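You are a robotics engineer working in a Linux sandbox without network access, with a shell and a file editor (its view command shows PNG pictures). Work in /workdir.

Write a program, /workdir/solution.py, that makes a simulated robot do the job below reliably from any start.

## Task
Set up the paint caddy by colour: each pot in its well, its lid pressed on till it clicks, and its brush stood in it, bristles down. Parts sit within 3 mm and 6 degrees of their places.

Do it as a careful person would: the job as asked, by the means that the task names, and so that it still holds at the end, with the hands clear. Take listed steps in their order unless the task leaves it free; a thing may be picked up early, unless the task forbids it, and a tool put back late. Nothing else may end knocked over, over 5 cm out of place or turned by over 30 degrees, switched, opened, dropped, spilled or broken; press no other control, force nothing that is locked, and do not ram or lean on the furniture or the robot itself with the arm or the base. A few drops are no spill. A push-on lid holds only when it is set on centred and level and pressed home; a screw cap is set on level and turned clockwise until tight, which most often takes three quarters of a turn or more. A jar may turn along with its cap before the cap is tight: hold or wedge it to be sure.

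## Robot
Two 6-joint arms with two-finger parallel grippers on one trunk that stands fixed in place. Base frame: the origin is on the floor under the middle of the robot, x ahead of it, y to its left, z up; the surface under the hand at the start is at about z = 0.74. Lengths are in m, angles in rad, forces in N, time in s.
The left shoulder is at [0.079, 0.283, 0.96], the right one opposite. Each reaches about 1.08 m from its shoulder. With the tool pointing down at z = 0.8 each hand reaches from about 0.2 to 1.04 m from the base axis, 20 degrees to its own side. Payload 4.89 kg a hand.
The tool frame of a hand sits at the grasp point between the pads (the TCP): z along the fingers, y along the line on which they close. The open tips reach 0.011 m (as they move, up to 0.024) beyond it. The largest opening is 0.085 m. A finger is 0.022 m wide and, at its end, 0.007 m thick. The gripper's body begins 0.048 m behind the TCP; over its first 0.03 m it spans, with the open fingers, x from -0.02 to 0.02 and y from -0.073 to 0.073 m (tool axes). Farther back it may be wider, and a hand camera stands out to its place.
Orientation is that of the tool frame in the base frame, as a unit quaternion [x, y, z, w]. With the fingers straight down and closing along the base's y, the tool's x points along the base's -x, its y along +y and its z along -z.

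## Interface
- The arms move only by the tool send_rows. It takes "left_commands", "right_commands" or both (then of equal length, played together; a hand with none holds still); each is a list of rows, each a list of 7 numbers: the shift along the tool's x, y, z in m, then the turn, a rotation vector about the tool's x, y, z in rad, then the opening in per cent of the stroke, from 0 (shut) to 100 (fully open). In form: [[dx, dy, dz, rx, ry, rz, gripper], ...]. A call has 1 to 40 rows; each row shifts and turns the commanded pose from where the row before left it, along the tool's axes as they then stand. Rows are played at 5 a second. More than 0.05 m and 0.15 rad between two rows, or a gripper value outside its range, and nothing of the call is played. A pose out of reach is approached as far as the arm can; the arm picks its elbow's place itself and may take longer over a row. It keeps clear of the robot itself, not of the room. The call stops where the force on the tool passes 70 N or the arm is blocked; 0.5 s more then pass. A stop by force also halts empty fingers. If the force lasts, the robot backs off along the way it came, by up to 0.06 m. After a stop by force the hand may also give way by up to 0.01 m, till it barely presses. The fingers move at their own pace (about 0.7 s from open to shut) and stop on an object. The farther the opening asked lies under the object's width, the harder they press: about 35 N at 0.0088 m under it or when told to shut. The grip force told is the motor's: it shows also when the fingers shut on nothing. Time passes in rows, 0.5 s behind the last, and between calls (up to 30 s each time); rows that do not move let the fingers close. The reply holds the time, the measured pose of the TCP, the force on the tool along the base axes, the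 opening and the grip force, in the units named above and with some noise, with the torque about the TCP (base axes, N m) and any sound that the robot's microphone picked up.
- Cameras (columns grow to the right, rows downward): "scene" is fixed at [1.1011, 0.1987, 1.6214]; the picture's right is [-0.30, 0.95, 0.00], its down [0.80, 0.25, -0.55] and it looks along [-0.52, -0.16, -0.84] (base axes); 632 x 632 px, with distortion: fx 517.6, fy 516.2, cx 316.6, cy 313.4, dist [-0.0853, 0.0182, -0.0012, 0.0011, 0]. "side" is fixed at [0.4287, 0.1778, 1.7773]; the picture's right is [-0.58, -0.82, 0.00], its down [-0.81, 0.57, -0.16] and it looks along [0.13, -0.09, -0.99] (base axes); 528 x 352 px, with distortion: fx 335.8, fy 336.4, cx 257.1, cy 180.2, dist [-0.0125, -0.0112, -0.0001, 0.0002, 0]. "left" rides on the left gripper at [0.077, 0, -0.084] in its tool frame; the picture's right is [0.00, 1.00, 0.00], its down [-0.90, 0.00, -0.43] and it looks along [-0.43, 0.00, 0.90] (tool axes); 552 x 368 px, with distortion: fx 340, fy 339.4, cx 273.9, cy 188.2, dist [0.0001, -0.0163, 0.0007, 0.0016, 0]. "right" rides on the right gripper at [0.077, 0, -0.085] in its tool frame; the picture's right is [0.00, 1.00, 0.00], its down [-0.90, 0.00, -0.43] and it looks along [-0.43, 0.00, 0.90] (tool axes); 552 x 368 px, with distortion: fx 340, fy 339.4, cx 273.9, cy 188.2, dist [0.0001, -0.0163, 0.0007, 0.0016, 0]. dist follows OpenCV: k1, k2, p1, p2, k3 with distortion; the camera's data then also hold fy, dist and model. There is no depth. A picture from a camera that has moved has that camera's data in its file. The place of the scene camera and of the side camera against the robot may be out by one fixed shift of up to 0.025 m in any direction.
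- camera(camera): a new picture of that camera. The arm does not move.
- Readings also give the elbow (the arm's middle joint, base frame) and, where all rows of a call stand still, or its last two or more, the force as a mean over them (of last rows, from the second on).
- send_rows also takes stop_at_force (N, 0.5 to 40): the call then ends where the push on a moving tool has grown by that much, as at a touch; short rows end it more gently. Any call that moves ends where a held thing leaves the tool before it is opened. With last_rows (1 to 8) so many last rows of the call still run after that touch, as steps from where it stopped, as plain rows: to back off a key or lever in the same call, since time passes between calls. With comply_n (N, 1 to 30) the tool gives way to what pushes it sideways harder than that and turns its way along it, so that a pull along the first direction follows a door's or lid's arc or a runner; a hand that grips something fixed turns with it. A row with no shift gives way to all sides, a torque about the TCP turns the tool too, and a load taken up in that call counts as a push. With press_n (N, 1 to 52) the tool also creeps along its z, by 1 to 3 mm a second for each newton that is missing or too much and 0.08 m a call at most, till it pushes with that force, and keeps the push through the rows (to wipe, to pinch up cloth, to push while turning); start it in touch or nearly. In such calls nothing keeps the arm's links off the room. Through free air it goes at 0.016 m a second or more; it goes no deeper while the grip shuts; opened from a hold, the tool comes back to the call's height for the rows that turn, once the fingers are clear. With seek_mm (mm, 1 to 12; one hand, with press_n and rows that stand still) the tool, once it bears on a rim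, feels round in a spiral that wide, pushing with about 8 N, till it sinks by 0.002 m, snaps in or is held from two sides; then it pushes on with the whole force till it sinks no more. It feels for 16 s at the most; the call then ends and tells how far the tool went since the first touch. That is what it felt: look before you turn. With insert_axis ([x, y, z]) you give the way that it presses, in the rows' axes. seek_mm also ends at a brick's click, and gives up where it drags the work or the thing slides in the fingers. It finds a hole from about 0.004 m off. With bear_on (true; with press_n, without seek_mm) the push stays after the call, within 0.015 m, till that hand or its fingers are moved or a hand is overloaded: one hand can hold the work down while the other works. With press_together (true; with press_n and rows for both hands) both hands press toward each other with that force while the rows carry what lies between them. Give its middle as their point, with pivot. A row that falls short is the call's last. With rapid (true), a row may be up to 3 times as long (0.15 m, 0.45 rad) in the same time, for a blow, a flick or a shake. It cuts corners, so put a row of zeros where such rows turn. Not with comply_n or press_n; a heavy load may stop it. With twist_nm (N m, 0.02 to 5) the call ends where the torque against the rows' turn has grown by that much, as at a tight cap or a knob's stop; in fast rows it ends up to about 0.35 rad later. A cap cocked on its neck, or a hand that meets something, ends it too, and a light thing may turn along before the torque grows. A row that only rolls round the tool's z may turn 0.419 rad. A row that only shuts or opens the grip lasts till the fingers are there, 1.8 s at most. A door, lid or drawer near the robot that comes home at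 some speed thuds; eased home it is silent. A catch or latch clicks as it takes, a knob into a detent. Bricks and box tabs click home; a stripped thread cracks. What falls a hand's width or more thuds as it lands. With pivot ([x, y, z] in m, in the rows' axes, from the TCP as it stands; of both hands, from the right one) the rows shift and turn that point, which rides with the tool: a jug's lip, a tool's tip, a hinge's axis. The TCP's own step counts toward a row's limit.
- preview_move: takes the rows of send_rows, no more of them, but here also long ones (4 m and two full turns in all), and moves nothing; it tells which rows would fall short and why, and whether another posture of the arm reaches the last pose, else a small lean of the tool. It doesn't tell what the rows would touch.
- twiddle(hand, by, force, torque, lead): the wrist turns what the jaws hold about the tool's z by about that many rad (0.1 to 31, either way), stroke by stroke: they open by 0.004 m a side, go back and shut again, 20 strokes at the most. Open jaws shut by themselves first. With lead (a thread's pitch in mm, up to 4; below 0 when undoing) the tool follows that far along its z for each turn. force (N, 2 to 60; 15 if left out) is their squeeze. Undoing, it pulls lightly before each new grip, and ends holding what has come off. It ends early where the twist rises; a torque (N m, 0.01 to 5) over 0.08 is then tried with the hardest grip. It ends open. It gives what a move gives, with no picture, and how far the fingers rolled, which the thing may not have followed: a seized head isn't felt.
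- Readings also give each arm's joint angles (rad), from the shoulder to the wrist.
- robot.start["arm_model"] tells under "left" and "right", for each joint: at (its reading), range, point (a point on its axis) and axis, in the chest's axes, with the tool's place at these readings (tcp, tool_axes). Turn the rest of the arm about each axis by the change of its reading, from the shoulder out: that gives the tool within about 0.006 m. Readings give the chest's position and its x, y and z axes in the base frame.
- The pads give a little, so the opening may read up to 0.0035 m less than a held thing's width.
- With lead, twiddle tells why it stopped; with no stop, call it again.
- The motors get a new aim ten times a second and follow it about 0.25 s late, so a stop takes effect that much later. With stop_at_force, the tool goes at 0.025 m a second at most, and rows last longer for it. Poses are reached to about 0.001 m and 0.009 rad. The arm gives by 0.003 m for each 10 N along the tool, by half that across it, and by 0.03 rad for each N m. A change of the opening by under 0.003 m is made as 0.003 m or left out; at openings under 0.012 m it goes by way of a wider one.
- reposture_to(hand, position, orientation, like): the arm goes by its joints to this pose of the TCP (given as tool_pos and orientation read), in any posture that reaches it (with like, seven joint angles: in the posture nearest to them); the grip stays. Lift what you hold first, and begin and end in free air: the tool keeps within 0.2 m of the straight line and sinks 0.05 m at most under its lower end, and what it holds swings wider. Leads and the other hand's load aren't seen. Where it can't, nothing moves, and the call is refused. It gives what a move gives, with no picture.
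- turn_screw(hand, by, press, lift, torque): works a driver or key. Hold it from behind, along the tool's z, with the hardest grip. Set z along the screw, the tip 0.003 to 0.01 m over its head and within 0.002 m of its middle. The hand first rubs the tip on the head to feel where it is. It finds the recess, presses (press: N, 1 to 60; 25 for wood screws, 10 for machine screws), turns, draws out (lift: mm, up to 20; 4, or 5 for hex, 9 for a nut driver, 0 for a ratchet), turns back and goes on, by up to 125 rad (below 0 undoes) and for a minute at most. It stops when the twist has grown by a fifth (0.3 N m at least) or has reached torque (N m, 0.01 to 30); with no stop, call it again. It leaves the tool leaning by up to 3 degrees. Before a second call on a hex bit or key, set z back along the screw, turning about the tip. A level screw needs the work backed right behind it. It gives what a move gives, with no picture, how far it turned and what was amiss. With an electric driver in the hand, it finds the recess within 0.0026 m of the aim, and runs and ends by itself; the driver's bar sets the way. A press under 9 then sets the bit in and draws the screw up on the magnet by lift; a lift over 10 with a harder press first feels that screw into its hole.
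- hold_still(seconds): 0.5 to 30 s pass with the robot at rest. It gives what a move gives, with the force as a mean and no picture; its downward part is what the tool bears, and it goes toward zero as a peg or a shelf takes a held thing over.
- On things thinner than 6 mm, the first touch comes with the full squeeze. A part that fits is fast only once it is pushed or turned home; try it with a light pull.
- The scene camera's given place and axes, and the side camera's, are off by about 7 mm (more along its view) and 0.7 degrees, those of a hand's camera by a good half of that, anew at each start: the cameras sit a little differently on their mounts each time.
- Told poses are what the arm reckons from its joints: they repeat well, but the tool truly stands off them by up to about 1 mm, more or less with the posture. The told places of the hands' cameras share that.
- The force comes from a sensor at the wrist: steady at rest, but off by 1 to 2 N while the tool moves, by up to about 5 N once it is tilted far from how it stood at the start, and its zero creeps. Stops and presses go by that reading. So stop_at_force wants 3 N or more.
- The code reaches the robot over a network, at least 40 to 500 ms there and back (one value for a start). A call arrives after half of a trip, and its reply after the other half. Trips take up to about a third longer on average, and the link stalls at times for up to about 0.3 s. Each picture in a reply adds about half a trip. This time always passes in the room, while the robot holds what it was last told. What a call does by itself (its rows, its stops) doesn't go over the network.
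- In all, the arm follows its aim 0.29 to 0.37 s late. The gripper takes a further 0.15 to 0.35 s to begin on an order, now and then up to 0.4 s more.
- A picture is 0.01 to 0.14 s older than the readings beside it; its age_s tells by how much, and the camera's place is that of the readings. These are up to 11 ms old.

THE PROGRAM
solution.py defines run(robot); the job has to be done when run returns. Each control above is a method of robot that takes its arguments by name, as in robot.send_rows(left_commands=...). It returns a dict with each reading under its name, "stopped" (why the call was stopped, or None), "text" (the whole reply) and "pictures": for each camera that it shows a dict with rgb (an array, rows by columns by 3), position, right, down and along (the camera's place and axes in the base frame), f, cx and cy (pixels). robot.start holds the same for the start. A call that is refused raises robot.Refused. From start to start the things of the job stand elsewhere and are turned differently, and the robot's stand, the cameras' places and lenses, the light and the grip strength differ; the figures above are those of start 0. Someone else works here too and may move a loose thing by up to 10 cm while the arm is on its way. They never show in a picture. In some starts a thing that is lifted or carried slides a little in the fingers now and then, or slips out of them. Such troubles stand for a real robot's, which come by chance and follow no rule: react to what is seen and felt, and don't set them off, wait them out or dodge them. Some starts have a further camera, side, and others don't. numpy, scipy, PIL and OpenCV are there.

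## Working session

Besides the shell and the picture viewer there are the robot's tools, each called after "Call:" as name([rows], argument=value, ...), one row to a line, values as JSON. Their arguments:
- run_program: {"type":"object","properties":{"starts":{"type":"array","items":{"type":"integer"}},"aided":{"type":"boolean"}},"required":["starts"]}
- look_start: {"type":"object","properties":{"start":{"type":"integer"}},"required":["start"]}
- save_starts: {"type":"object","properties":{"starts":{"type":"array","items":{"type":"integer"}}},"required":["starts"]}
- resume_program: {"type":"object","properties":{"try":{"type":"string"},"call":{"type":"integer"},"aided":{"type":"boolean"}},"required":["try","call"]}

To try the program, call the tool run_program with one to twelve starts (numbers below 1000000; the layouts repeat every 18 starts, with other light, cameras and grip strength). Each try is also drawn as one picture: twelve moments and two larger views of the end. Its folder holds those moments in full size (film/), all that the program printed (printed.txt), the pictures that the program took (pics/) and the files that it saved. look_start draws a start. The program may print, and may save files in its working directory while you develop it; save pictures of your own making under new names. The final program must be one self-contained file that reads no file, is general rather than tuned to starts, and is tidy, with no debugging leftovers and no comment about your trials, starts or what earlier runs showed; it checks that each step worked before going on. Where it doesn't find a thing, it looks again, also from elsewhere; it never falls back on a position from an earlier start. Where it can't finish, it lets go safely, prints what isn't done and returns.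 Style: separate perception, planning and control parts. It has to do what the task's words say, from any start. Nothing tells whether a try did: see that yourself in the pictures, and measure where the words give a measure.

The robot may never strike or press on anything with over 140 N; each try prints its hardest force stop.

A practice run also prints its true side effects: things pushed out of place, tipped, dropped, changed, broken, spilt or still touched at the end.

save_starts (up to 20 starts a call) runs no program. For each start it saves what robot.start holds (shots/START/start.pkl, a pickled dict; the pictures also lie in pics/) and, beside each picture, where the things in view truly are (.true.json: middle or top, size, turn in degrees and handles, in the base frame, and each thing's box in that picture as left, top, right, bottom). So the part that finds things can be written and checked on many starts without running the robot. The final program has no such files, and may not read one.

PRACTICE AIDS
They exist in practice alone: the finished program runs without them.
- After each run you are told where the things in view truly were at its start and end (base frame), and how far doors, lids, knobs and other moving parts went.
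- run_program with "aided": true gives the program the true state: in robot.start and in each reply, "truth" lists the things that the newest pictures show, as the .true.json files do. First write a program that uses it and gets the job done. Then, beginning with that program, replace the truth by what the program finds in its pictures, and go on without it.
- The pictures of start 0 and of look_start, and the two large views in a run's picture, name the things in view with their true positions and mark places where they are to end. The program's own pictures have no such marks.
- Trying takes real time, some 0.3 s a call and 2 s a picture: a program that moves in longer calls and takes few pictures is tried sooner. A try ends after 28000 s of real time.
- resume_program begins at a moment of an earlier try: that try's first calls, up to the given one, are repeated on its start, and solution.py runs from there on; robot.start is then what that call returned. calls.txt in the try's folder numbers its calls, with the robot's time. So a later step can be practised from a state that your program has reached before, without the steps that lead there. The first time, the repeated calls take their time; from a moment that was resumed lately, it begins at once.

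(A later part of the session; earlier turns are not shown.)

Call:
run_program(starts=[216,217,218,219,220,221,222,223,224])

```text
start 216: the program ran to its end; ended at 743 s after 510 calls; force stops 0; side effects: none; picture: runs/029_start216/film.png
truly, at the start (base frame, m): paint caddy middle [0.61, 0.0, 0.753], turned -90.0 degrees; red paint pot middle [0.549, 0.217, 0.767], turned -107.0 degrees; red chubby brush middle [0.745, -0.291, 0.817], turned -95.0 degrees; yellow paint pot middle [0.748, 0.211, 0.767], turned -67.0 degrees; yellow chubby brush middle [0.755, -0.159, 0.817], turned -95.0 degrees; blue paint pot middle [0.489, -0.19, 0.767], turned -159.0 degrees; blue chubby brush middle [0.748, -0.247, 0.817], turned -95.0 degrees; orange paint pot middle [0.671, 0.26, 0.767], turned -9.0 degrees; orange chubby brush middle [0.741, -0.334, 0.817], turned -95.0 degrees; green paint pot middle [0.579, 0.368, 0.767], turned 83.0 degrees; green chubby brush middle [0.752, -0.203, 0.817], turned -95.0 degrees; red funnel lid middle [0.574, -0.325, 0.751], turned -125.0 degrees; yellow funnel lid middle [0.59, -0.213, 0.751], turned 164.0 degrees; blue funnel lid middle [0.743, 0.116, 0.751], turned -13.0 degrees; orange funnel lid middle [0.472, -0.332, 0.751], turned 6.0 degrees; green funnel lid middle [0.466, 0.29, 0.751], turned -84.0 degrees
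truly, at the end (base frame, m): paint caddy middle [0.611, 0.0, 0.753], turned -90.0 degrees; red paint pot middle [0.648, 0.088, 0.773], turned -114.0 degrees; red chubby brush middle [0.648, 0.089, 0.821], turned -147.0 degrees; yellow paint pot middle [0.648, -0.001, 0.773], turned -81.0 degrees; yellow chubby brush middle [0.648, 0.0, 0.821], turned -155.0 degrees; blue paint pot middle [0.649, -0.087, 0.773], turned -159.0 degrees; blue chubby brush middle [0.65, -0.088, 0.821], turned -162.0 degrees; orange paint pot middle [0.574, 0.045, 0.773], turned -32.0 degrees; orange chubby brush middle [0.575, 0.044, 0.821], turned -57.0 degrees; green paint pot middle [0.573, -0.044, 0.773], turned 46.0 degrees; green chubby brush middle [0.573, -0.043, 0.821], turned -80.0 degrees; red funnel lid middle [0.648, 0.088, 0.804], turned -87.0 degrees; yellow funnel lid middle [0.648, -0.001, 0.804], turned -174.0 degrees; blue funnel lid middle [0.649, -0.087, 0.804], turned -36.0 degrees; orange funnel lid middle [0.574, 0.045, 0.804], turned 43.0 degrees; green funnel lid middle [0.573, -0.044, 0.804], turned -113.0 degrees
The caddy is set up.

start 217: the program ran to its end; ended at 755 s after 523 calls; force stops 0; side effects: none; picture: runs/029_start217/film.png
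truly, at the start (base frame, m): paint caddy middle [0.651, 0.043, 0.753], turned -80.0 degrees; red paint pot middle [0.516, 0.308, 0.767], turned 176.0 degrees; red chubby brush middle [0.781, -0.319, 0.817], turned -77.0 degrees; yellow paint pot middle [0.71, 0.476, 0.767], turned 8.0 degrees; yellow chubby brush middle [0.751, -0.19, 0.817], turned -77.0 degrees; blue paint pot middle [0.504, 0.051, 0.767], turned 80.0 degrees; blue chubby brush middle [0.771, -0.276, 0.817], turned -77.0 degrees; orange paint pot middle [0.624, 0.25, 0.767], turned 6.0 degrees; orange chubby brush middle [0.791, -0.362, 0.817], turned -77.0 degrees; green paint pot middle [0.61, 0.334, 0.767], turned -88.0 degrees; green chubby brush middle [0.761, -0.233, 0.817], turned -77.0 degrees; red funnel lid middle [0.66, -0.186, 0.751], turned 38.0 degrees; yellow funnel lid middle [0.478, -0.094, 0.751], turned 166.0 degrees; blue funnel lid middle [0.758, 0.319, 0.751], turned -74.0 degrees; orange funnel lid middle [0.543, -0.215, 0.751], turned 86.0 degrees; green funnel lid middle [0.543, 0.465, 0.751], turned 118.0 degrees
truly, at the end (base frame, m): paint caddy middle [0.652, 0.043, 0.753], turned -80.0 degrees; red paint pot middle [0.673, 0.137, 0.773], turned 161.0 degrees; red chubby brush middle [0.674, 0.136, 0.821], turned 21.0 degrees; yellow paint pot middle [0.688, 0.049, 0.773], turned -30.0 degrees; yellow chubby brush middle [0.688, 0.049, 0.821], turned 20.0 degrees; blue paint pot middle [0.704, -0.036, 0.773], turned 80.0 degrees; blue chubby brush middle [0.703, -0.036, 0.821], turned 20.0 degrees; orange paint pot middle [0.607, 0.08, 0.773], turned -10.0 degrees; orange chubby brush middle [0.607, 0.079, 0.821], turned -39.0 degrees; green paint pot middle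 [0.622, -0.007, 0.773], turned -58.0 degrees; green chubby brush middle [0.622, -0.008, 0.821], turned -62.0 degrees; red funnel lid middle [0.673, 0.137, 0.805], turned 60.0 degrees; yellow funnel lid middle [0.688, 0.049, 0.804], turned -179.0 degrees; blue funnel lid middle [0.704, -0.036, 0.804], turned -97.0 degrees; orange funnel lid middle [0.607, 0.08, 0.804], turned 109.0 degrees; green funnel lid middle [0.622, -0.007, 0.804], turned 75.0 degrees
Setback: the red lid sits cocked on its pot.
The caddy is set up.

start 218: the program ran to its end; ended at 771 s after 508 calls; force stops 0; side effects: none; picture: runs/029_start218/film.png
truly, at the start (base frame, m): paint caddy middle [0.761, 0.019, 0.753], turned -6.0 degrees; red paint pot middle [0.619, 0.188, 0.767], turned -62.0 degrees; red chubby brush middle [0.942, -0.352, 0.817], turned -87.0 degrees; yellow paint pot middle [0.86, 0.357, 0.767], turned -11.0 degrees; yellow chubby brush middle [0.935, -0.22, 0.817], turned -87.0 degrees; blue paint pot middle [0.679, -0.246, 0.767], turned 171.0 degrees; blue chubby brush middle [0.94, -0.308, 0.817], turned -87.0 degrees; orange paint pot middle [0.831, 0.238, 0.767], turned -86.0 degrees; orange chubby brush middle [0.944, -0.396, 0.817], turned -87.0 degrees; green paint pot middle [0.761, 0.277, 0.767], turned 97.0 degrees; green chubby brush middle [0.937, -0.264, 0.817], turned -87.0 degrees; red funnel lid middle [0.777, -0.261, 0.751], turned 86.0 degrees; yellow funnel lid middle [0.837, -0.183, 0.751], turned 177.0 degrees; blue funnel lid middle [0.92, 0.26, 0.751], turned 94.0 degrees; orange funnel lid middle [0.65, -0.38, 0.751], turned 132.0 degrees; green funnel lid middle [0.62, 0.288, 0.751], turned -22.0 degrees
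truly, at the end (base frame, m): paint caddy middle [0.761, 0.019, 0.753], turned -6.0 degrees; red paint pot middle [0.677, 0.066, 0.773], turned -78.0 degrees; red chubby brush middle [0.677, 0.066, 0.821], turned -57.0 degrees; yellow paint pot middle [0.766, 0.056, 0.773], turned -33.0 degrees; yellow chubby brush middle [0.765, 0.056, 0.821], turned -72.0 degrees; blue paint pot middle [0.854, 0.046, 0.773], turned -166.0 degrees; blue chubby brush middle [0.853, 0.046, 0.821], turned -132.0 degrees; orange paint pot middle [0.715, -0.014, 0.773], turned -108.0 degrees; orange chubby brush middle [0.714, -0.014, 0.821], turned -133.0 degrees; green paint pot middle [0.802, -0.023, 0.773], turned 74.0 degrees; green chubby brush middle [0.802, -0.023, 0.821], turned -124.0 degrees; red funnel lid middle [0.677, 0.066, 0.804], turned 138.0 degrees; yellow funnel lid middle [0.766, 0.056, 0.804], turned 163.0 degrees; blue funnel lid middle [0.854, 0.046, 0.804], turned 86.0 degrees; orange funnel lid middle [0.715, -0.014, 0.804], turned 162.0 degrees; green funnel lid middle [0.802, -0.023, 0.804], turned -30.0 degrees
The caddy is set up.

start 219: the program ran to its end; ended at 789 s after 535 calls; force stops 0; side effects: none; picture: runs/029_start219/film.png
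truly, at the start (base frame, m): paint caddy middle [0.667, -0.066, 0.753], turned -170.0 degrees; red paint pot middle [0.533, 0.086, 0.767], turned -142.0 degrees; red chubby brush middle [0.897, -0.353, 0.817], turned -71.0 degrees; yellow paint pot middle [0.757, 0.292, 0.767], turned -39.0 degrees; yellow chubby brush middle [0.854, -0.228, 0.817], turned -71.0 degrees; blue paint pot middle [0.51, -0.24, 0.767], turned -74.0 degrees; blue chubby brush middle [0.882, -0.312, 0.817], turned -71.0 degrees; orange paint pot middle [0.63, 0.159, 0.767], turned 21.0 degrees; orange chubby brush middle [0.911, -0.395, 0.817], turned -71.0 degrees; green paint pot middle [0.735, 0.199, 0.767], turned -173.0 degrees; green chubby brush middle [0.868, -0.27, 0.817], turned -71.0 degrees; red funnel lid middle [0.696, -0.427, 0.751], turned 52.0 degrees; yellow funnel lid middle [0.755, -0.274, 0.751], turned 136.0 degrees; blue funnel lid middle [0.748, 0.096, 0.751], turned -175.0 degrees; orange funnel lid middle [0.606, -0.36, 0.751], turned -13.0 degrees; green funnel lid middle [0.543, 0.194, 0.751], turned 146.0 degrees
truly, at the end (base frame, m): paint caddy middle [0.667, -0.066, 0.753], turned -170.0 degrees; red paint pot middle [0.761, -0.088, 0.773], turned -151.0 degrees; red chubby brush middle [0.76, -0.088, 0.821], turned 19.0 degrees; yellow paint pot middle [0.674, -0.103, 0.773], turned -91.0 degrees; yellow chubby brush middle [0.674, -0.104, 0.821], turned 11.0 degrees; blue paint pot middle [0.587, -0.118, 0.773], turned -67.0 degrees; blue chubby brush middle [0.587, -0.118, 0.821], turned -56.0 degrees; orange paint pot middle [0.704, -0.021, 0.773], turned 4.0 degrees; orange chubby brush middle [0.704, -0.021, 0.821], turned -41.0 degrees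; green paint pot middle [0.618, -0.036, 0.773], turned 164.0 degrees; green chubby brush middle [0.617, -0.035, 0.821], turned 19.0 degrees; red funnel lid middle [0.761, -0.088, 0.804], turned 83.0 degrees; yellow funnel lid middle [0.674, -0.103, 0.804], turned 151.0 degrees; blue funnel lid middle [0.587, -0.118, 0.804], turned -168.0 degrees; orange funnel lid middle [0.704, -0.021, 0.804], turned 9.0 degrees; green funnel lid middle [0.618, -0.036, 0.804], turned 124.0 degrees
Setback: the red brush can't be made out in the fingers.
The caddy is set up.

start 220: the program ran to its end; ended at 810 s after 529 calls; force stops 0; side effects: none; picture: runs/029_start220/film.png
truly, at the start (base frame, m): paint caddy middle [0.582, 0.133, 0.753], turned -78.0 degrees; red paint pot middle [0.522, 0.386, 0.767], turned -173.0 degrees; red chubby brush middle [0.752, -0.265, 0.817], turned -84.0 degrees; yellow paint pot middle [0.77, 0.465, 0.767], turned 96.0 degrees; yellow chubby brush middle [0.737, -0.134, 0.817], turned -84.0 degrees; blue paint pot middle [0.517, -0.082, 0.767], turned 108.0 degrees; blue chubby brush middle [0.747, -0.222, 0.817], turned -84.0 degrees; orange paint pot middle [0.6, 0.329, 0.767], turned 160.0 degrees; orange chubby brush middle [0.757, -0.309, 0.817], turned -84.0 degrees; green paint pot middle [0.613, 0.422, 0.767], turned -113.0 degrees; green chubby brush middle [0.742, -0.178, 0.817], turned -84.0 degrees; red funnel lid middle [0.625, -0.198, 0.751], turned -127.0 degrees; yellow funnel lid middle [0.633, -0.075, 0.751], turned -93.0 degrees; blue funnel lid middle [0.799, 0.261, 0.751], turned 106.0 degrees; orange funnel lid middle [0.475, -0.224, 0.751], turned 120.0 degrees; green funnel lid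 middle [0.442, 0.375, 0.751], turned -86.0 degrees
truly, at the end (base frame, m): paint caddy middle [0.582, 0.133, 0.753], turned -78.0 degrees; red paint pot middle [0.6, 0.228, 0.773], turned 172.0 degrees; red chubby brush middle [0.599, 0.227, 0.821], turned 52.0 degrees; yellow paint pot middle [0.619, 0.141, 0.773], turned 66.0 degrees; yellow chubby brush middle [0.62, 0.141, 0.821], turned -143.0 degrees; blue paint pot middle [0.638, 0.056, 0.773], turned 108.0 degrees; blue chubby brush middle [0.638, 0.056, 0.821], turned -143.0 degrees; orange paint pot middle [0.536, 0.169, 0.773], turned -156.0 degrees; orange chubby brush middle [0.536, 0.169, 0.821], turned -46.0 degrees; green paint pot middle [0.555, 0.082, 0.773], turned 171.0 degrees; green chubby brush middle [0.555, 0.082, 0.821], turned -54.0 degrees; red funnel lid middle [0.6, 0.228, 0.804], turned -90.0 degrees; yellow funnel lid middle [0.619, 0.141, 0.804], turned -78.0 degrees; blue funnel lid middle [0.638, 0.056, 0.804], turned 83.0 degrees; orange funnel lid middle [0.536, 0.169, 0.804], turned 150.0 degrees; green funnel lid middle [0.555, 0.082, 0.804], turned -123.0 degrees
Setback: the blue pot is not where it was.
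The caddy is set up.

start 221: the program ran to its end; ended at 830 s after 537 calls; force stops 0; side effects: none; picture: runs/029_start221/film.png
truly, at the start (base frame, m): paint caddy middle [0.655, -0.039, 0.753], turned 83.0 degrees; red paint pot middle [0.642, 0.161, 0.767], turned -101.0 degrees; red chubby brush middle [0.875, -0.393, 0.817], turned -79.0 degrees; yellow paint pot middle [0.757, 0.309, 0.767], turned 127.0 degrees; yellow chubby brush middle [0.85, -0.263, 0.817], turned -79.0 degrees; blue paint pot middle [0.607, -0.264, 0.767], turned 106.0 degrees; blue chubby brush middle [0.867, -0.35, 0.817], turned -79.0 degrees; orange paint pot middle [0.746, 0.186, 0.767], turned -101.0 degrees; orange chubby brush middle [0.884, -0.436, 0.817], turned -79.0 degrees; green paint pot middle [0.582, 0.348, 0.767], turned -99.0 degrees; green chubby brush middle [0.859, -0.307, 0.817], turned -79.0 degrees; red funnel lid middle [0.755, -0.402, 0.751], turned 17.0 degrees; yellow funnel lid middle [0.727, -0.238, 0.751], turned -114.0 degrees; blue funnel lid middle [0.839, 0.189, 0.751], turned -48.0 degrees; orange funnel lid middle [0.581, -0.361, 0.751], turned 92.0 degrees; green funnel lid middle [0.551, 0.165, 0.751], turned 5.0 degrees
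truly, at the end (base frame, m): paint caddy middle [0.655, -0.039, 0.753], turned 83.0 degrees; red paint pot middle [0.607, -0.12, 0.773], turned -86.0 degrees; red chubby brush middle [0.607, -0.121, 0.821], turned -57.0 degrees; yellow paint pot middle [0.619, -0.034, 0.773], turned 96.0 degrees; yellow chubby brush middle [0.62, -0.034, 0.821], turned -56.0 degrees; blue paint pot middle [0.63, 0.053, 0.773], turned 128.0 degrees; blue chubby brush middle [0.63, 0.053, 0.821], turned 25.0 degrees; orange paint pot middle [0.687, -0.087, 0.773], turned -124.0 degrees; orange chubby brush middle [0.687, -0.087, 0.821], turned 11.0 degrees; green paint pot middle [0.699, -0.001, 0.773], turned -126.0 degrees; green chubby brush middle [0.699, -0.001, 0.821], turned 19.0 degrees; red funnel lid middle [0.607, -0.12, 0.804], turned 40.0 degrees; yellow funnel lid middle [0.619, -0.034, 0.804], turned -53.0 degrees; blue funnel lid middle [0.63, 0.053, 0.804], turned -62.0 degrees; orange funnel lid middle [0.687, -0.087, 0.804], turned 114.0 degrees; green funnel lid middle [0.699, -0.001, 0.804], turned -3.0 degrees
Setback: the red lid sits cocked on its pot.
The caddy is set up.

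start 222: the program ran to its end; ended at 959 s after 522 calls; force stops 0; side effects: none; picture: runs/029_start222/film.png
truly, at the start (base frame, m): paint caddy middle [0.72, 0.035, 0.753], turned -93.0 degrees; red paint pot middle [0.572, 0.228, 0.767], turned 48.0 degrees; red chubby brush middle [0.85, -0.313, 0.817], turned -118.0 degrees; yellow paint pot middle [0.799, 0.361, 0.767], turned -71.0 degrees; yellow chubby brush middle [0.912, -0.196, 0.817], turned -118.0 degrees; blue paint pot middle [0.559, -0.078, 0.767], turned 21.0 degrees; blue chubby brush middle [0.871, -0.274, 0.817], turned -118.0 degrees; orange paint pot middle [0.67, 0.265, 0.767], turned -10.0 degrees; orange chubby brush middle [0.83, -0.352, 0.817], turned -118.0 degrees; green paint pot middle [0.561, 0.321, 0.767], turned -53.0 degrees; green chubby brush middle [0.891, -0.235, 0.817], turned -118.0 degrees; red funnel lid middle [0.726, -0.273, 0.751], turned 160.0 degrees; yellow funnel lid middle [0.685, -0.181, 0.751], turned 29.0 degrees; blue funnel lid middle [0.771, 0.264, 0.751], turned 67.0 degrees; orange funnel lid middle [0.625, -0.297, 0.751], turned -118.0 degrees; green funnel lid middle [0.627, 0.465, 0.751], turned -34.0 degrees
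truly, at the end (base frame, m): paint caddy middle [0.721, 0.035, 0.753], turned -93.0 degrees; red paint pot middle [0.763, 0.121, 0.773], turned 64.0 degrees; red chubby brush middle [0.763, 0.122, 0.821], turned -133.0 degrees; yellow paint pot middle [0.758, 0.034, 0.773], turned -102.0 degrees; yellow chubby brush middle [0.757, 0.034, 0.821], turned -147.0 degrees; blue paint pot middle [0.754, -0.056, 0.773], turned 30.0 degrees; blue chubby brush middle [0.754, -0.057, 0.821], turned -143.0 degrees; orange paint pot middle [0.685, 0.081, 0.773], turned -25.0 degrees; orange chubby brush middle [0.684, 0.082, 0.821], turned -79.0 degrees; green paint pot middle [0.681, -0.008, 0.773], turned -83.0 degrees; green chubby brush middle [0.681, -0.008, 0.821], turned -95.0 degrees; red funnel lid middle [0.763, 0.121, 0.804], turned -147.0 degrees; yellow funnel lid middle [0.758, 0.034, 0.804], turned 36.0 degrees; blue funnel lid middle [0.754, -0.056, 0.804], turned 37.0 degrees; orange funnel lid middle [0.685, 0.081, 0.804], turned -87.0 degrees; green funnel lid middle [0.681, -0.008, 0.804], turned -79.0 degrees
The caddy is set up.

start 223: the program ran to its end; ended at 749 s after 499 calls; force stops 0; side effects: none; picture: runs/029_start223/film.png
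truly, at the start (base frame, m): paint caddy middle [0.617, 0.048, 0.753], turned -6.0 degrees; red paint pot middle [0.458, 0.235, 0.767], turned 61.0 degrees; red chubby brush middle [0.815, -0.331, 0.817], turned -85.0 degrees; yellow paint pot middle [0.718, 0.326, 0.767], turned 64.0 degrees; yellow chubby brush middle [0.805, -0.2, 0.817], turned -85.0 degrees; blue paint pot middle [0.502, -0.127, 0.767], turned -40.0 degrees; blue chubby brush middle [0.812, -0.287, 0.817], turned -85.0 degrees; orange paint pot middle [0.587, 0.202, 0.767], turned 166.0 degrees; orange chubby brush middle [0.819, -0.375, 0.817], turned -85.0 degrees; green paint pot middle [0.594, 0.301, 0.767], turned -161.0 degrees; green chubby brush middle [0.808, -0.243, 0.817], turned -85.0 degrees; red funnel lid middle [0.697, -0.249, 0.751], turned -2.0 degrees; yellow funnel lid middle [0.652, -0.113, 0.751], turned -173.0 degrees; blue funnel lid middle [0.693, 0.198, 0.751], turned -133.0 degrees; orange funnel lid middle [0.591, -0.251, 0.751], turned -153.0 degrees; green funnel lid middle [0.582, 0.397, 0.751], turned 119.0 degrees
truly, at the end (base frame, m): paint caddy middle [0.618, 0.047, 0.753], turned -6.0 degrees; red paint pot middle [0.535, 0.094, 0.773], turned 47.0 degrees; red chubby brush middle [0.536, 0.094, 0.821], turned -48.0 degrees; yellow paint pot middle [0.623, 0.084, 0.773], turned 41.0 degrees; yellow chubby brush middle [0.623, 0.083, 0.821], turned -63.0 degrees; blue paint pot middle [0.71, 0.073, 0.773], turned -17.0 degrees; blue chubby brush middle [0.711, 0.074, 0.821], turned 27.0 degrees; orange paint pot middle [0.57, 0.014, 0.773], turned 151.0 degrees; orange chubby brush middle [0.572, 0.014, 0.821], turned 27.0 degrees; green paint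 pot middle [0.658, 0.004, 0.773], turned 169.0 degrees; green chubby brush middle [0.658, 0.003, 0.821], turned 11.0 degrees; red funnel lid middle [0.535, 0.094, 0.804], turned 51.0 degrees; yellow funnel lid middle [0.623, 0.084, 0.804], turned -150.0 degrees; blue funnel lid middle [0.71, 0.073, 0.804], turned -141.0 degrees; orange funnel lid middle [0.57, 0.014, 0.804], turned -122.0 degrees; green funnel lid middle [0.658, 0.004, 0.804], turned 96.0 degrees
The caddy is set up.

start 224: the program ran to its end; ended at 818 s after 539 calls; force stops 0; side effects: none; picture: runs/029_start224/film.png
truly, at the start (base frame, m): paint caddy middle [0.682, 0.143, 0.753], turned 180.0 degrees; red paint pot middle [0.472, 0.139, 0.767], turned 20.0 degrees; red chubby brush middle [0.762, -0.165, 0.817], turned -88.0 degrees; yellow paint pot middle [0.756, 0.419, 0.767], turned -40.0 degrees; yellow chubby brush middle [0.758, -0.033, 0.817], turned -88.0 degrees; blue paint pot middle [0.552, -0.092, 0.767], turned -13.0 degrees; blue chubby brush middle [0.761, -0.121, 0.817], turned -88.0 degrees; orange paint pot middle [0.558, 0.323, 0.767], turned -35.0 degrees; orange chubby brush middle [0.763, -0.209, 0.817], turned -88.0 degrees; green paint pot middle [0.642, 0.34, 0.767], turned -102.0 degrees; green chubby brush middle [0.759, -0.077, 0.817], turned -88.0 degrees; red funnel lid middle [0.674, -0.201, 0.751], turned 145.0 degrees; yellow funnel lid middle [0.658, -0.071, 0.751], turned -153.0 degrees; blue funnel lid middle [0.752, 0.329, 0.751], turned 3.0 degrees; orange funnel lid middle [0.528, -0.187, 0.751], turned -52.0 degrees; green funnel lid middle [0.504, 0.409, 0.751], turned -162.0 degrees
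truly, at the end (base frame, m): paint caddy middle [0.683, 0.143, 0.753], turned 180.0 degrees; red paint pot middle [0.771, 0.106, 0.773], turned 15.0 degrees; red chubby brush middle [0.772, 0.106, 0.821], turned -148.0 degrees; yellow paint pot middle [0.683, 0.107, 0.773], turned -100.0 degrees; yellow chubby brush middle [0.682, 0.108, 0.821], turned -148.0 degrees; blue paint pot middle [0.595, 0.107, 0.773], turned 12.0 degrees; blue chubby brush middle [0.595, 0.108, 0.821], turned -67.0 degrees; orange paint pot middle [0.727, 0.182, 0.773], turned -42.0 degrees; orange chubby brush middle [0.727, 0.182, 0.821], turned -66.0 degrees; green paint pot middle [0.638, 0.182, 0.773], turned -116.0 degrees; green chubby brush middle [0.637, 0.181, 0.821], turned -141.0 degrees; red funnel lid middle [0.771, 0.106, 0.804], turned 159.0 degrees; yellow funnel lid middle [0.683, 0.107, 0.804], turned -122.0 degrees; blue funnel lid middle [0.595, 0.107, 0.804], turned 4.0 degrees; orange funnel lid middle [0.727, 0.182, 0.804], turned -19.0 degrees; green funnel lid middle [0.638, 0.182, 0.804], turned 176.0 degrees
Setback: the red pot is no longer between the fingers.
The caddy is set up.
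```

Call:
run_program(starts=[225,226,227,228,229,230,231,232,233])

```text
start 225: the program ran to its end; ended at 824 s after 531 calls; force stops 0; side effects: none; picture: runs/030_start225/film.png
truly, at the start (base frame, m): paint caddy middle [0.696, 0.018, 0.753], turned -15.0 degrees; red paint pot middle [0.564, 0.184, 0.767], turned 89.0 degrees; red chubby brush middle [0.813, -0.318, 0.817], turned -105.0 degrees; yellow paint pot middle [0.782, 0.35, 0.767], turned 84.0 degrees; yellow chubby brush middle [0.848, -0.191, 0.817], turned -105.0 degrees; blue paint pot middle [0.52, -0.16, 0.767], turned 92.0 degrees; blue chubby brush middle [0.825, -0.276, 0.817], turned -105.0 degrees; orange paint pot middle [0.65, 0.27, 0.767], turned 154.0 degrees; orange chubby brush middle [0.802, -0.36, 0.817], turned -105.0 degrees; green paint pot middle [0.54, 0.4, 0.767], turned -115.0 degrees; green chubby brush middle [0.836, -0.233, 0.817], turned -105.0 degrees; red funnel lid middle [0.716, -0.325, 0.751], turned 15.0 degrees; yellow funnel lid middle [0.621, -0.173, 0.751], turned -57.0 degrees; blue funnel lid middle [0.8, 0.227, 0.751], turned -2.0 degrees; orange funnel lid middle [0.538, -0.29, 0.751], turned 5.0 degrees; green funnel lid middle [0.557, 0.281, 0.751], turned -180.0 degrees
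truly, at the end (base frame, m): paint caddy middle [0.696, 0.018, 0.753], turned -15.0 degrees; red paint pot middle [0.621, 0.078, 0.773], turned 89.0 degrees; red chubby brush middle [0.621, 0.077, 0.821], turned -75.0 degrees; yellow paint pot middle [0.707, 0.054, 0.773], turned 54.0 degrees; yellow chubby brush middle [0.706, 0.054, 0.821], turned -82.0 degrees; blue paint pot middle [0.792, 0.03, 0.773], turned 106.0 degrees; blue chubby brush middle [0.791, 0.031, 0.821], turned -158.0 degrees; orange paint pot middle [0.643, -0.006, 0.773], turned 131.0 degrees; orange chubby brush middle [0.643, -0.006, 0.821], turned 131.0 degrees; green paint pot middle [0.729, -0.03, 0.773], turned -146.0 degrees; green chubby brush middle [0.728, -0.03, 0.821], turned -150.0 degrees; red funnel lid middle [0.621, 0.078, 0.804], turned 54.0 degrees; yellow funnel lid middle [0.707, 0.054, 0.804], turned -42.0 degrees; blue funnel lid middle [0.792, 0.03, 0.804], turned -16.0 degrees; orange funnel lid middle [0.643, -0.006, 0.804], turned 28.0 degrees; green funnel lid middle [0.729, -0.03, 0.804], turned 158.0 degrees
Setback: the orange brush has slipped out of the fingers.
The caddy is set up.

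start 226: the program ran to its end; ended at 1069 s after 549 calls; force stops 0; side effects: none; picture: runs/030_start226/film.png
truly, at the start (base frame, m): paint caddy middle [0.767, 0.034, 0.753], turned -92.0 degrees; red paint pot middle [0.64, 0.115, 0.767], turned 95.0 degrees; red chubby brush middle [0.957, -0.309, 0.817], turned -81.0 degrees; yellow paint pot middle [0.926, 0.334, 0.767], turned 124.0 degrees; yellow chubby brush middle [0.937, -0.179, 0.817], turned -81.0 degrees; blue paint pot middle [0.646, -0.166, 0.767], turned 176.0 degrees; blue chubby brush middle [0.951, -0.266, 0.817], turned -81.0 degrees; orange paint pot middle [0.787, 0.242, 0.767], turned -18.0 degrees; orange chubby brush middle [0.964, -0.353, 0.817], turned -81.0 degrees; green paint pot middle [0.73, 0.367, 0.767], turned -124.0 degrees; green chubby brush middle [0.944, -0.222, 0.817], turned -81.0 degrees; red funnel lid middle [0.825, -0.288, 0.751], turned 109.0 degrees; yellow funnel lid middle [0.728, -0.222, 0.751], turned -83.0 degrees; blue funnel lid middle [0.927, 0.178, 0.751], turned 130.0 degrees; orange funnel lid middle [0.66, -0.381, 0.751], turned 23.0 degrees; green funnel lid middle [0.637, 0.356, 0.751], turned -27.0 degrees
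truly, at the end (base frame, m): paint caddy middle [0.768, 0.034, 0.753], turned -92.0 degrees; red paint pot middle [0.809, 0.12, 0.773], turned 96.0 degrees; red chubby brush middle [0.808, 0.119, 0.821], turned 2.0 degrees; yellow paint pot middle [0.806, 0.032, 0.773], turned 109.0 degrees; yellow chubby brush middle [0.806, 0.031, 0.821], turned -14.0 degrees; blue paint pot middle [0.801, -0.056, 0.773], turned -176.0 degrees; blue chubby brush middle [0.801, -0.058, 0.821], turned -134.0 degrees; orange paint pot middle [0.733, 0.079, 0.773], turned -32.0 degrees; orange chubby brush middle [0.732, 0.08, 0.821], turned -44.0 degrees; green paint pot middle [0.728, -0.01, 0.773], turned -152.0 degrees; green chubby brush middle [0.727, -0.01, 0.821], turned -66.0 degrees; red funnel lid middle [0.809, 0.12, 0.804], turned 140.0 degrees; yellow funnel lid middle [0.806, 0.032, 0.804], turned -67.0 degrees; blue funnel lid middle [0.801, -0.056, 0.804], turned 115.0 degrees; orange funnel lid middle [0.733, 0.079, 0.804], turned 60.0 degrees; green funnel lid middle [0.728, -0.01, 0.804], turned -63.0 degrees
The caddy is set up.

start 227: the program ran to its end; ended at 1074 s after 579 calls; force stops 0; side effects: none; picture: runs/030_start227/film.png
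truly, at the start (base frame, m): paint caddy middle [0.715, 0.031, 0.753], turned 178.0 degrees; red paint pot middle [0.698, 0.206, 0.767], turned 67.0 degrees; red chubby brush middle [0.775, -0.26, 0.817], turned -108.0 degrees; yellow paint pot middle [0.714, 0.491, 0.767], turned 61.0 degrees; yellow chubby brush middle [0.816, -0.134, 0.817], turned -108.0 degrees; blue paint pot middle [0.507, -0.127, 0.767], turned -108.0 degrees; blue chubby brush middle [0.788, -0.218, 0.817], turned -108.0 degrees; orange paint pot middle [0.703, 0.312, 0.767], turned -128.0 degrees; orange chubby brush middle [0.761, -0.302, 0.817], turned -108.0 degrees; green paint pot middle [0.617, 0.453, 0.767], turned -134.0 degrees; green chubby brush middle [0.802, -0.176, 0.817], turned -108.0 degrees; red funnel lid middle [0.637, -0.236, 0.751], turned 95.0 degrees; yellow funnel lid middle [0.622, -0.134, 0.751], turned 120.0 degrees; blue funnel lid middle [0.807, 0.286, 0.751], turned 96.0 degrees; orange funnel lid middle [0.514, -0.281, 0.751], turned -75.0 degrees; green funnel lid middle [0.528, 0.27, 0.751], turned -20.0 degrees
truly, at the end (base frame, m): paint caddy middle [0.715, 0.031, 0.753], turned 178.0 degrees; red paint pot middle [0.802, -0.01, 0.773], turned 75.0 degrees; red chubby brush middle [0.801, -0.01, 0.821], turned -153.0 degrees; yellow paint pot middle [0.714, -0.005, 0.773], turned 23.0 degrees; yellow chubby brush middle [0.713, -0.006, 0.821], turned -153.0 degrees; blue paint pot middle [0.626, -0.001, 0.773], turned -94.0 degrees; blue chubby brush middle [0.625, -0.001, 0.821], turned -93.0 degrees; orange paint pot middle [0.761, 0.068, 0.773], turned -134.0 degrees; orange chubby brush middle [0.76, 0.067, 0.821], turned -85.0 degrees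; green paint pot middle [0.673, 0.072, 0.773], turned -156.0 degrees; green chubby brush middle [0.672, 0.072, 0.821], turned -90.0 degrees; red funnel lid middle [0.802, -0.01, 0.804], turned 148.0 degrees; yellow funnel lid middle [0.714, -0.005, 0.804], turned 127.0 degrees; blue funnel lid middle [0.626, -0.001, 0.804], turned 89.0 degrees; orange funnel lid middle [0.761, 0.068, 0.804], turned -78.0 degrees; green funnel lid middle [0.673, 0.072, 0.804], turned -35.0 degrees
Setback: the green brush has slipped out of the fingers.
The caddy is set up.

start 228: the program ran to its end; ended at 884 s after 518 calls; force stops 0; side effects: none; picture: runs/030_start228/film.png
truly, at the start (base frame, m): paint caddy middle [0.73, 0.04, 0.753], turned 6.0 degrees; red paint pot middle [0.646, 0.337, 0.767], turned -59.0 degrees; red chubby brush middle [0.94, -0.286, 0.817], turned -71.0 degrees; yellow paint pot middle [0.89, 0.408, 0.767], turned -147.0 degrees; yellow chubby brush middle [0.897, -0.161, 0.817], turned -71.0 degrees; blue paint pot middle [0.65, -0.157, 0.767], turned -18.0 degrees; blue chubby brush middle [0.925, -0.245, 0.817], turned -71.0 degrees; orange paint pot middle [0.744, 0.213, 0.767], turned 123.0 degrees; orange chubby brush middle [0.954, -0.328, 0.817], turned -71.0 degrees; green paint pot middle [0.831, 0.327, 0.767], turned 167.0 degrees; green chubby brush middle [0.911, -0.203, 0.817], turned -71.0 degrees; red funnel lid middle [0.801, -0.293, 0.751], turned 22.0 degrees; yellow funnel lid middle [0.807, -0.138, 0.751], turned -149.0 degrees; blue funnel lid middle [0.936, 0.234, 0.751], turned -85.0 degrees; orange funnel lid middle [0.644, -0.305, 0.751], turned -45.0 degrees; green funnel lid middle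 [0.708, 0.458, 0.751], turned -159.0 degrees
truly, at the end (base frame, m): paint caddy middle [0.73, 0.041, 0.753], turned 6.0 degrees; red paint pot middle [0.639, 0.069, 0.773], turned -89.0 degrees; red chubby brush middle [0.64, 0.069, 0.821], turned -41.0 degrees; yellow paint pot middle [0.727, 0.078, 0.773], turned -170.0 degrees; yellow chubby brush middle [0.726, 0.078, 0.821], turned -56.0 degrees; blue paint pot middle [0.815, 0.087, 0.773], turned 5.0 degrees; blue chubby brush middle [0.814, 0.086, 0.821], turned 12.0 degrees; orange paint pot middle [0.69, -0.001, 0.773], turned 109.0 degrees; orange chubby brush middle [0.69, 0.0, 0.821], turned 11.0 degrees; green paint pot middle [0.778, 0.008, 0.773], turned 144.0 degrees; green chubby brush middle [0.778, 0.008, 0.821], turned 4.0 degrees; red funnel lid middle [0.639, 0.069, 0.804], turned 29.0 degrees; yellow funnel lid middle [0.727, 0.078, 0.804], turned -164.0 degrees; blue funnel lid middle [0.815, 0.087, 0.804], turned -92.0 degrees; orange funnel lid middle [0.69, -0.001, 0.804], turned -22.0 degrees; green funnel lid middle [0.778, 0.008, 0.804], turned -174.0 degrees
The caddy is set up.

start 229: the program ran to its end; ended at 871 s after 516 calls; force stops 0; side effects: none; picture: runs/030_start229/film.png
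truly, at the start (base frame, m): paint caddy middle [0.7, -0.078, 0.753], turned -90.0 degrees; red paint pot middle [0.565, 0.023, 0.767], turned 132.0 degrees; red chubby brush middle [0.892, -0.399, 0.817], turned -82.0 degrees; yellow paint pot middle [0.911, 0.356, 0.767], turned 58.0 degrees; yellow chubby brush middle [0.873, -0.268, 0.817], turned -82.0 degrees; blue paint pot middle [0.57, -0.234, 0.767], turned 8.0 degrees; blue chubby brush middle [0.886, -0.355, 0.817], turned -82.0 degrees; orange paint pot middle [0.624, 0.137, 0.767], turned -75.0 degrees; orange chubby brush middle [0.898, -0.442, 0.817], turned -82.0 degrees; green paint pot middle [0.793, 0.37, 0.767], turned -20.0 degrees; green chubby brush middle [0.879, -0.312, 0.817], turned -82.0 degrees; red funnel lid middle [0.754, -0.424, 0.751], turned -175.0 degrees; yellow funnel lid middle [0.73, -0.305, 0.751], turned -72.0 degrees; blue funnel lid middle [0.816, 0.141, 0.751], turned 152.0 degrees; orange funnel lid middle [0.618, -0.361, 0.751], turned -22.0 degrees; green funnel lid middle [0.607, 0.33, 0.751], turned -172.0 degrees
truly, at the end (base frame, m): paint caddy middle [0.701, -0.078, 0.753], turned -90.0 degrees; red paint pot middle [0.738, 0.01, 0.773], turned 124.0 degrees; red chubby brush middle [0.737, 0.01, 0.821], turned 23.0 degrees; yellow paint pot middle [0.738, -0.077, 0.773], turned 20.0 degrees; yellow chubby brush middle [0.739, -0.077, 0.821], turned 8.0 degrees; blue paint pot middle [0.739, -0.167, 0.773], turned 8.0 degrees; blue chubby brush middle [0.738, -0.167, 0.821], turned 8.0 degrees; orange paint pot middle [0.663, -0.034, 0.773], turned -90.0 degrees; orange chubby brush middle [0.663, -0.033, 0.821], turned -52.0 degrees; green paint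 pot middle [0.664, -0.123, 0.773], turned -57.0 degrees; green chubby brush middle [0.664, -0.124, 0.821], turned -66.0 degrees; red funnel lid middle [0.738, 0.01, 0.804], turned -138.0 degrees; yellow funnel lid middle [0.738, -0.077, 0.804], turned -51.0 degrees; blue funnel lid middle [0.739, -0.167, 0.804], turned 123.0 degrees; orange funnel lid middle [0.663, -0.034, 0.804], turned 9.0 degrees; green funnel lid middle [0.664, -0.123, 0.804], turned 150.0 degrees
The caddy is set up.

start 230: the program ran to its end; ended at 854 s after 542 calls; force stops 0; side effects: none; picture: runs/030_start230/film.png
truly, at the start (base frame, m): paint caddy middle [0.846, 0.099, 0.753], turned -18.0 degrees; red paint pot middle [0.672, 0.284, 0.767], turned -177.0 degrees; red chubby brush middle [0.95, -0.278, 0.817], turned -76.0 degrees; yellow paint pot middle [0.901, 0.474, 0.767], turned -171.0 degrees; yellow chubby brush middle [0.919, -0.15, 0.817], turned -76.0 degrees; blue paint pot middle [0.704, -0.141, 0.767], turned -84.0 degrees; blue chubby brush middle [0.94, -0.235, 0.817], turned -76.0 degrees; orange paint pot middle [0.853, 0.268, 0.767], turned -93.0 degrees; orange chubby brush middle [0.96, -0.321, 0.817], turned -76.0 degrees; green paint pot middle [0.753, 0.361, 0.767], turned 173.0 degrees; green chubby brush middle [0.929, -0.193, 0.817], turned -76.0 degrees; red funnel lid middle [0.804, -0.244, 0.751], turned -122.0 degrees; yellow funnel lid middle [0.787, -0.097, 0.751], turned -97.0 degrees; blue funnel lid middle [0.988, 0.286, 0.751], turned -68.0 degrees; orange funnel lid middle [0.667, -0.24, 0.751], turned 101.0 degrees; green funnel lid middle [0.672, 0.444, 0.751], turned 48.0 degrees
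truly, at the end (base frame, m): paint caddy middle [0.846, 0.099, 0.753], turned -18.0 degrees; red paint pot middle [0.774, 0.162, 0.773], turned 176.0 degrees; red chubby brush middle [0.774, 0.162, 0.821], turned -39.0 degrees; yellow paint pot middle [0.857, 0.134, 0.773], turned 167.0 degrees; yellow chubby brush middle [0.856, 0.133, 0.821], turned -69.0 degrees; blue paint pot middle [0.942, 0.108, 0.773], turned -70.0 degrees; blue chubby brush middle [0.942, 0.108, 0.821], turned -61.0 degrees; orange paint pot middle [0.793, 0.077, 0.773], turned -109.0 degrees; orange chubby brush middle [0.793, 0.078, 0.821], turned -121.0 degrees; green paint pot middle [0.876, 0.049, 0.773], turned 151.0 degrees; green chubby brush middle [0.877, 0.048, 0.821], turned -129.0 degrees; red funnel lid middle [0.774, 0.162, 0.804], turned -78.0 degrees; yellow funnel lid middle [0.857, 0.134, 0.804], turned -82.0 degrees; blue funnel lid middle [0.942, 0.108, 0.804], turned -84.0 degrees; orange funnel lid middle [0.793, 0.077, 0.804], turned 124.0 degrees; green funnel lid middle [0.876, 0.049, 0.805], turned 19.0 degrees
Setback: the blue pot is not where it was.
The caddy is set up.

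start 231: the program ran to its end; ended at 827 s after 533 calls; force stops 0; side effects: none; picture: runs/030_start231/film.png
truly, at the start (base frame, m): paint caddy middle [0.715, -0.1, 0.753], turned 158.0 degrees; red paint pot middle [0.51, 0.028, 0.767], turned 176.0 degrees; red chubby brush middle [0.873, -0.407, 0.817], turned -115.0 degrees; yellow paint pot middle [0.831, 0.238, 0.767], turned 87.0 degrees; yellow chubby brush middle [0.93, -0.288, 0.817], turned -115.0 degrees; blue paint pot middle [0.52, -0.333, 0.767], turned -108.0 degrees; blue chubby brush middle [0.892, -0.368, 0.817], turned -115.0 degrees; orange paint pot middle [0.592, 0.088, 0.767], turned -40.0 degrees; orange chubby brush middle [0.854, -0.447, 0.817], turned -115.0 degrees; green paint pot middle [0.707, 0.237, 0.767], turned 63.0 degrees; green chubby brush middle [0.911, -0.328, 0.817], turned -115.0 degrees; red funnel lid middle [0.722, -0.453, 0.751], turned 111.0 degrees; yellow funnel lid middle [0.678, -0.288, 0.751], turned 84.0 degrees; blue funnel lid middle [0.73, 0.125, 0.751], turned -165.0 degrees; orange funnel lid middle [0.536, -0.433, 0.751], turned 120.0 degrees; green funnel lid middle [0.508, 0.239, 0.751], turned 23.0 degrees
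truly, at the end (base frame, m): paint caddy middle [0.715, -0.1, 0.753], turned 158.0 degrees; red paint pot middle [0.784, -0.166, 0.773], turned 154.0 degrees; red chubby brush middle [0.784, -0.166, 0.821], turned -168.0 degrees; yellow paint pot middle [0.703, -0.134, 0.773], turned 65.0 degrees; yellow chubby brush middle [0.702, -0.134, 0.821], turned -146.0 degrees; blue paint pot middle [0.619, -0.102, 0.773], turned -86.0 degrees; blue chubby brush middle [0.619, -0.101, 0.821], turned -93.0 degrees; orange paint pot middle [0.771, -0.081, 0.773], turned -62.0 degrees; orange chubby brush middle [0.77, -0.081, 0.821], turned -93.0 degrees; green paint pot middle [0.689, -0.049, 0.773], turned 41.0 degrees; green chubby brush middle [0.689, -0.05, 0.821], turned -153.0 degrees; red funnel lid middle [0.784, -0.166, 0.804], turned 134.0 degrees; yellow funnel lid middle [0.703, -0.134, 0.804], turned 99.0 degrees; blue funnel lid middle [0.619, -0.102, 0.804], turned -173.0 degrees; orange funnel lid middle [0.771, -0.081, 0.804], turned 172.0 degrees; green funnel lid middle [0.689, -0.049, 0.804], turned 3.0 degrees
The caddy is set up.

start 232: the program ran to its end; ended at 858 s after 561 calls; force stops 0; side effects: none; picture: runs/030_start232/film.png
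truly, at the start (base frame, m): paint caddy middle [0.624, 0.123, 0.753], turned -87.0 degrees; red paint pot middle [0.559, 0.325, 0.767], turned 151.0 degrees; red chubby brush middle [0.77, -0.255, 0.817], turned -116.0 degrees; yellow paint pot middle [0.842, 0.41, 0.767], turned 68.0 degrees; yellow chubby brush middle [0.829, -0.137, 0.817], turned -116.0 degrees; blue paint pot middle [0.524, -0.105, 0.767], turned -108.0 degrees; blue chubby brush middle [0.79, -0.215, 0.817], turned -116.0 degrees; orange paint pot middle [0.751, 0.339, 0.767], turned -99.0 degrees; orange chubby brush middle [0.75, -0.294, 0.817], turned -116.0 degrees; green paint pot middle [0.685, 0.427, 0.767], turned -94.0 degrees; green chubby brush middle [0.809, -0.176, 0.817], turned -116.0 degrees; red funnel lid middle [0.649, -0.234, 0.751], turned 166.0 degrees; yellow funnel lid middle [0.627, -0.113, 0.751], turned 58.0 degrees; blue funnel lid middle [0.77, 0.182, 0.751], turned -5.0 degrees; orange funnel lid middle [0.549, -0.291, 0.751], turned 13.0 degrees; green funnel lid middle [0.65, 0.313, 0.751], turned -74.0 degrees
truly, at the end (base frame, m): paint caddy middle [0.624, 0.123, 0.753], turned -87.0 degrees; red paint pot middle [0.656, 0.213, 0.773], turned 137.0 degrees; red chubby brush middle [0.656, 0.214, 0.821], turned -139.0 degrees; yellow paint pot middle [0.661, 0.125, 0.773], turned 42.0 degrees; yellow chubby brush middle [0.661, 0.124, 0.821], turned -139.0 degrees; blue paint pot middle [0.667, 0.037, 0.773], turned -94.0 degrees; blue chubby brush middle [0.668, 0.037, 0.821], turned -154.0 degrees; orange paint pot middle [0.585, 0.164, 0.773], turned -121.0 degrees; orange chubby brush middle [0.584, 0.164, 0.821], turned -78.0 degrees; green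 paint pot middle [0.59, 0.076, 0.773], turned -124.0 degrees; green chubby brush middle [0.589, 0.076, 0.821], turned -94.0 degrees; red funnel lid middle [0.656, 0.213, 0.804], turned -163.0 degrees; yellow funnel lid middle [0.661, 0.125, 0.804], turned 65.0 degrees; blue funnel lid middle [0.667, 0.037, 0.804], turned -20.0 degrees; orange funnel lid middle [0.585, 0.164, 0.804], turned 49.0 degrees; green funnel lid middle [0.59, 0.076, 0.804], turned -14.0 degrees
Setback: the orange lid has slipped out of the fingers.
The caddy is set up.

start 233: the program ran to its end; ended at 805 s after 495 calls; force stops 0; side effects: none; picture: runs/030_start233/film.png
truly, at the start (base frame, m): paint caddy middle [0.672, -0.074, 0.753], turned -4.0 degrees; red paint pot middle [0.62, 0.1, 0.767], turned 122.0 degrees; red chubby brush middle [0.862, -0.379, 0.817], turned -104.0 degrees; yellow paint pot middle [0.89, 0.242, 0.767], turned -164.0 degrees; yellow chubby brush middle [0.895, -0.251, 0.817], turned -104.0 degrees; blue paint pot middle [0.6, -0.274, 0.767], turned -86.0 degrees; blue chubby brush middle [0.873, -0.336, 0.817], turned -104.0 degrees; orange paint pot middle [0.718, 0.094, 0.767], turned -72.0 degrees; orange chubby brush middle [0.851, -0.422, 0.817], turned -104.0 degrees; green paint pot middle [0.672, 0.252, 0.767], turned -176.0 degrees; green chubby brush middle [0.884, -0.294, 0.817], turned -104.0 degrees; red funnel lid middle [0.721, -0.379, 0.751], turned -111.0 degrees; yellow funnel lid middle [0.721, -0.25, 0.751], turned -2.0 degrees; blue funnel lid middle [0.831, 0.095, 0.751], turned -32.0 degrees; orange funnel lid middle [0.598, -0.395, 0.751], turned -57.0 degrees; green funnel lid middle [0.591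, 0.253, 0.751], turned -83.0 degrees
truly, at the end (base frame, m): paint caddy middle [0.673, -0.074, 0.753], turned -4.0 degrees; red paint pot middle [0.588, -0.03, 0.773], turned 107.0 degrees; red chubby brush middle [0.588, -0.03, 0.821], turned -74.0 degrees; yellow paint pot middle [0.677, -0.037, 0.773], turned 166.0 degrees; yellow chubby brush middle [0.677, -0.037, 0.821], turned -82.0 degrees; blue paint pot middle [0.764, -0.044, 0.773], turned -63.0 degrees; blue chubby brush middle [0.763, -0.044, 0.821], turned -164.0 degrees; orange paint pot middle [0.627, -0.108, 0.773], turned -86.0 degrees; orange chubby brush middle [0.627, -0.107, 0.821], turned -165.0 degrees; green paint pot middle [0.714, -0.115, 0.773], turned 155.0 degrees; green chubby brush middle [0.714, -0.115, 0.821], turned -156.0 degrees; red funnel lid middle [0.588, -0.03, 0.804], turned -103.0 degrees; yellow funnel lid middle [0.677, -0.037, 0.804], turned -3.0 degrees; blue funnel lid middle [0.764, -0.044, 0.804], turned -39.0 degrees; orange funnel lid middle [0.627, -0.108, 0.804], turned -27.0 degrees; green funnel lid middle [0.714, -0.115, 0.804], turned -90.0 degrees
The caddy is set up.
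```

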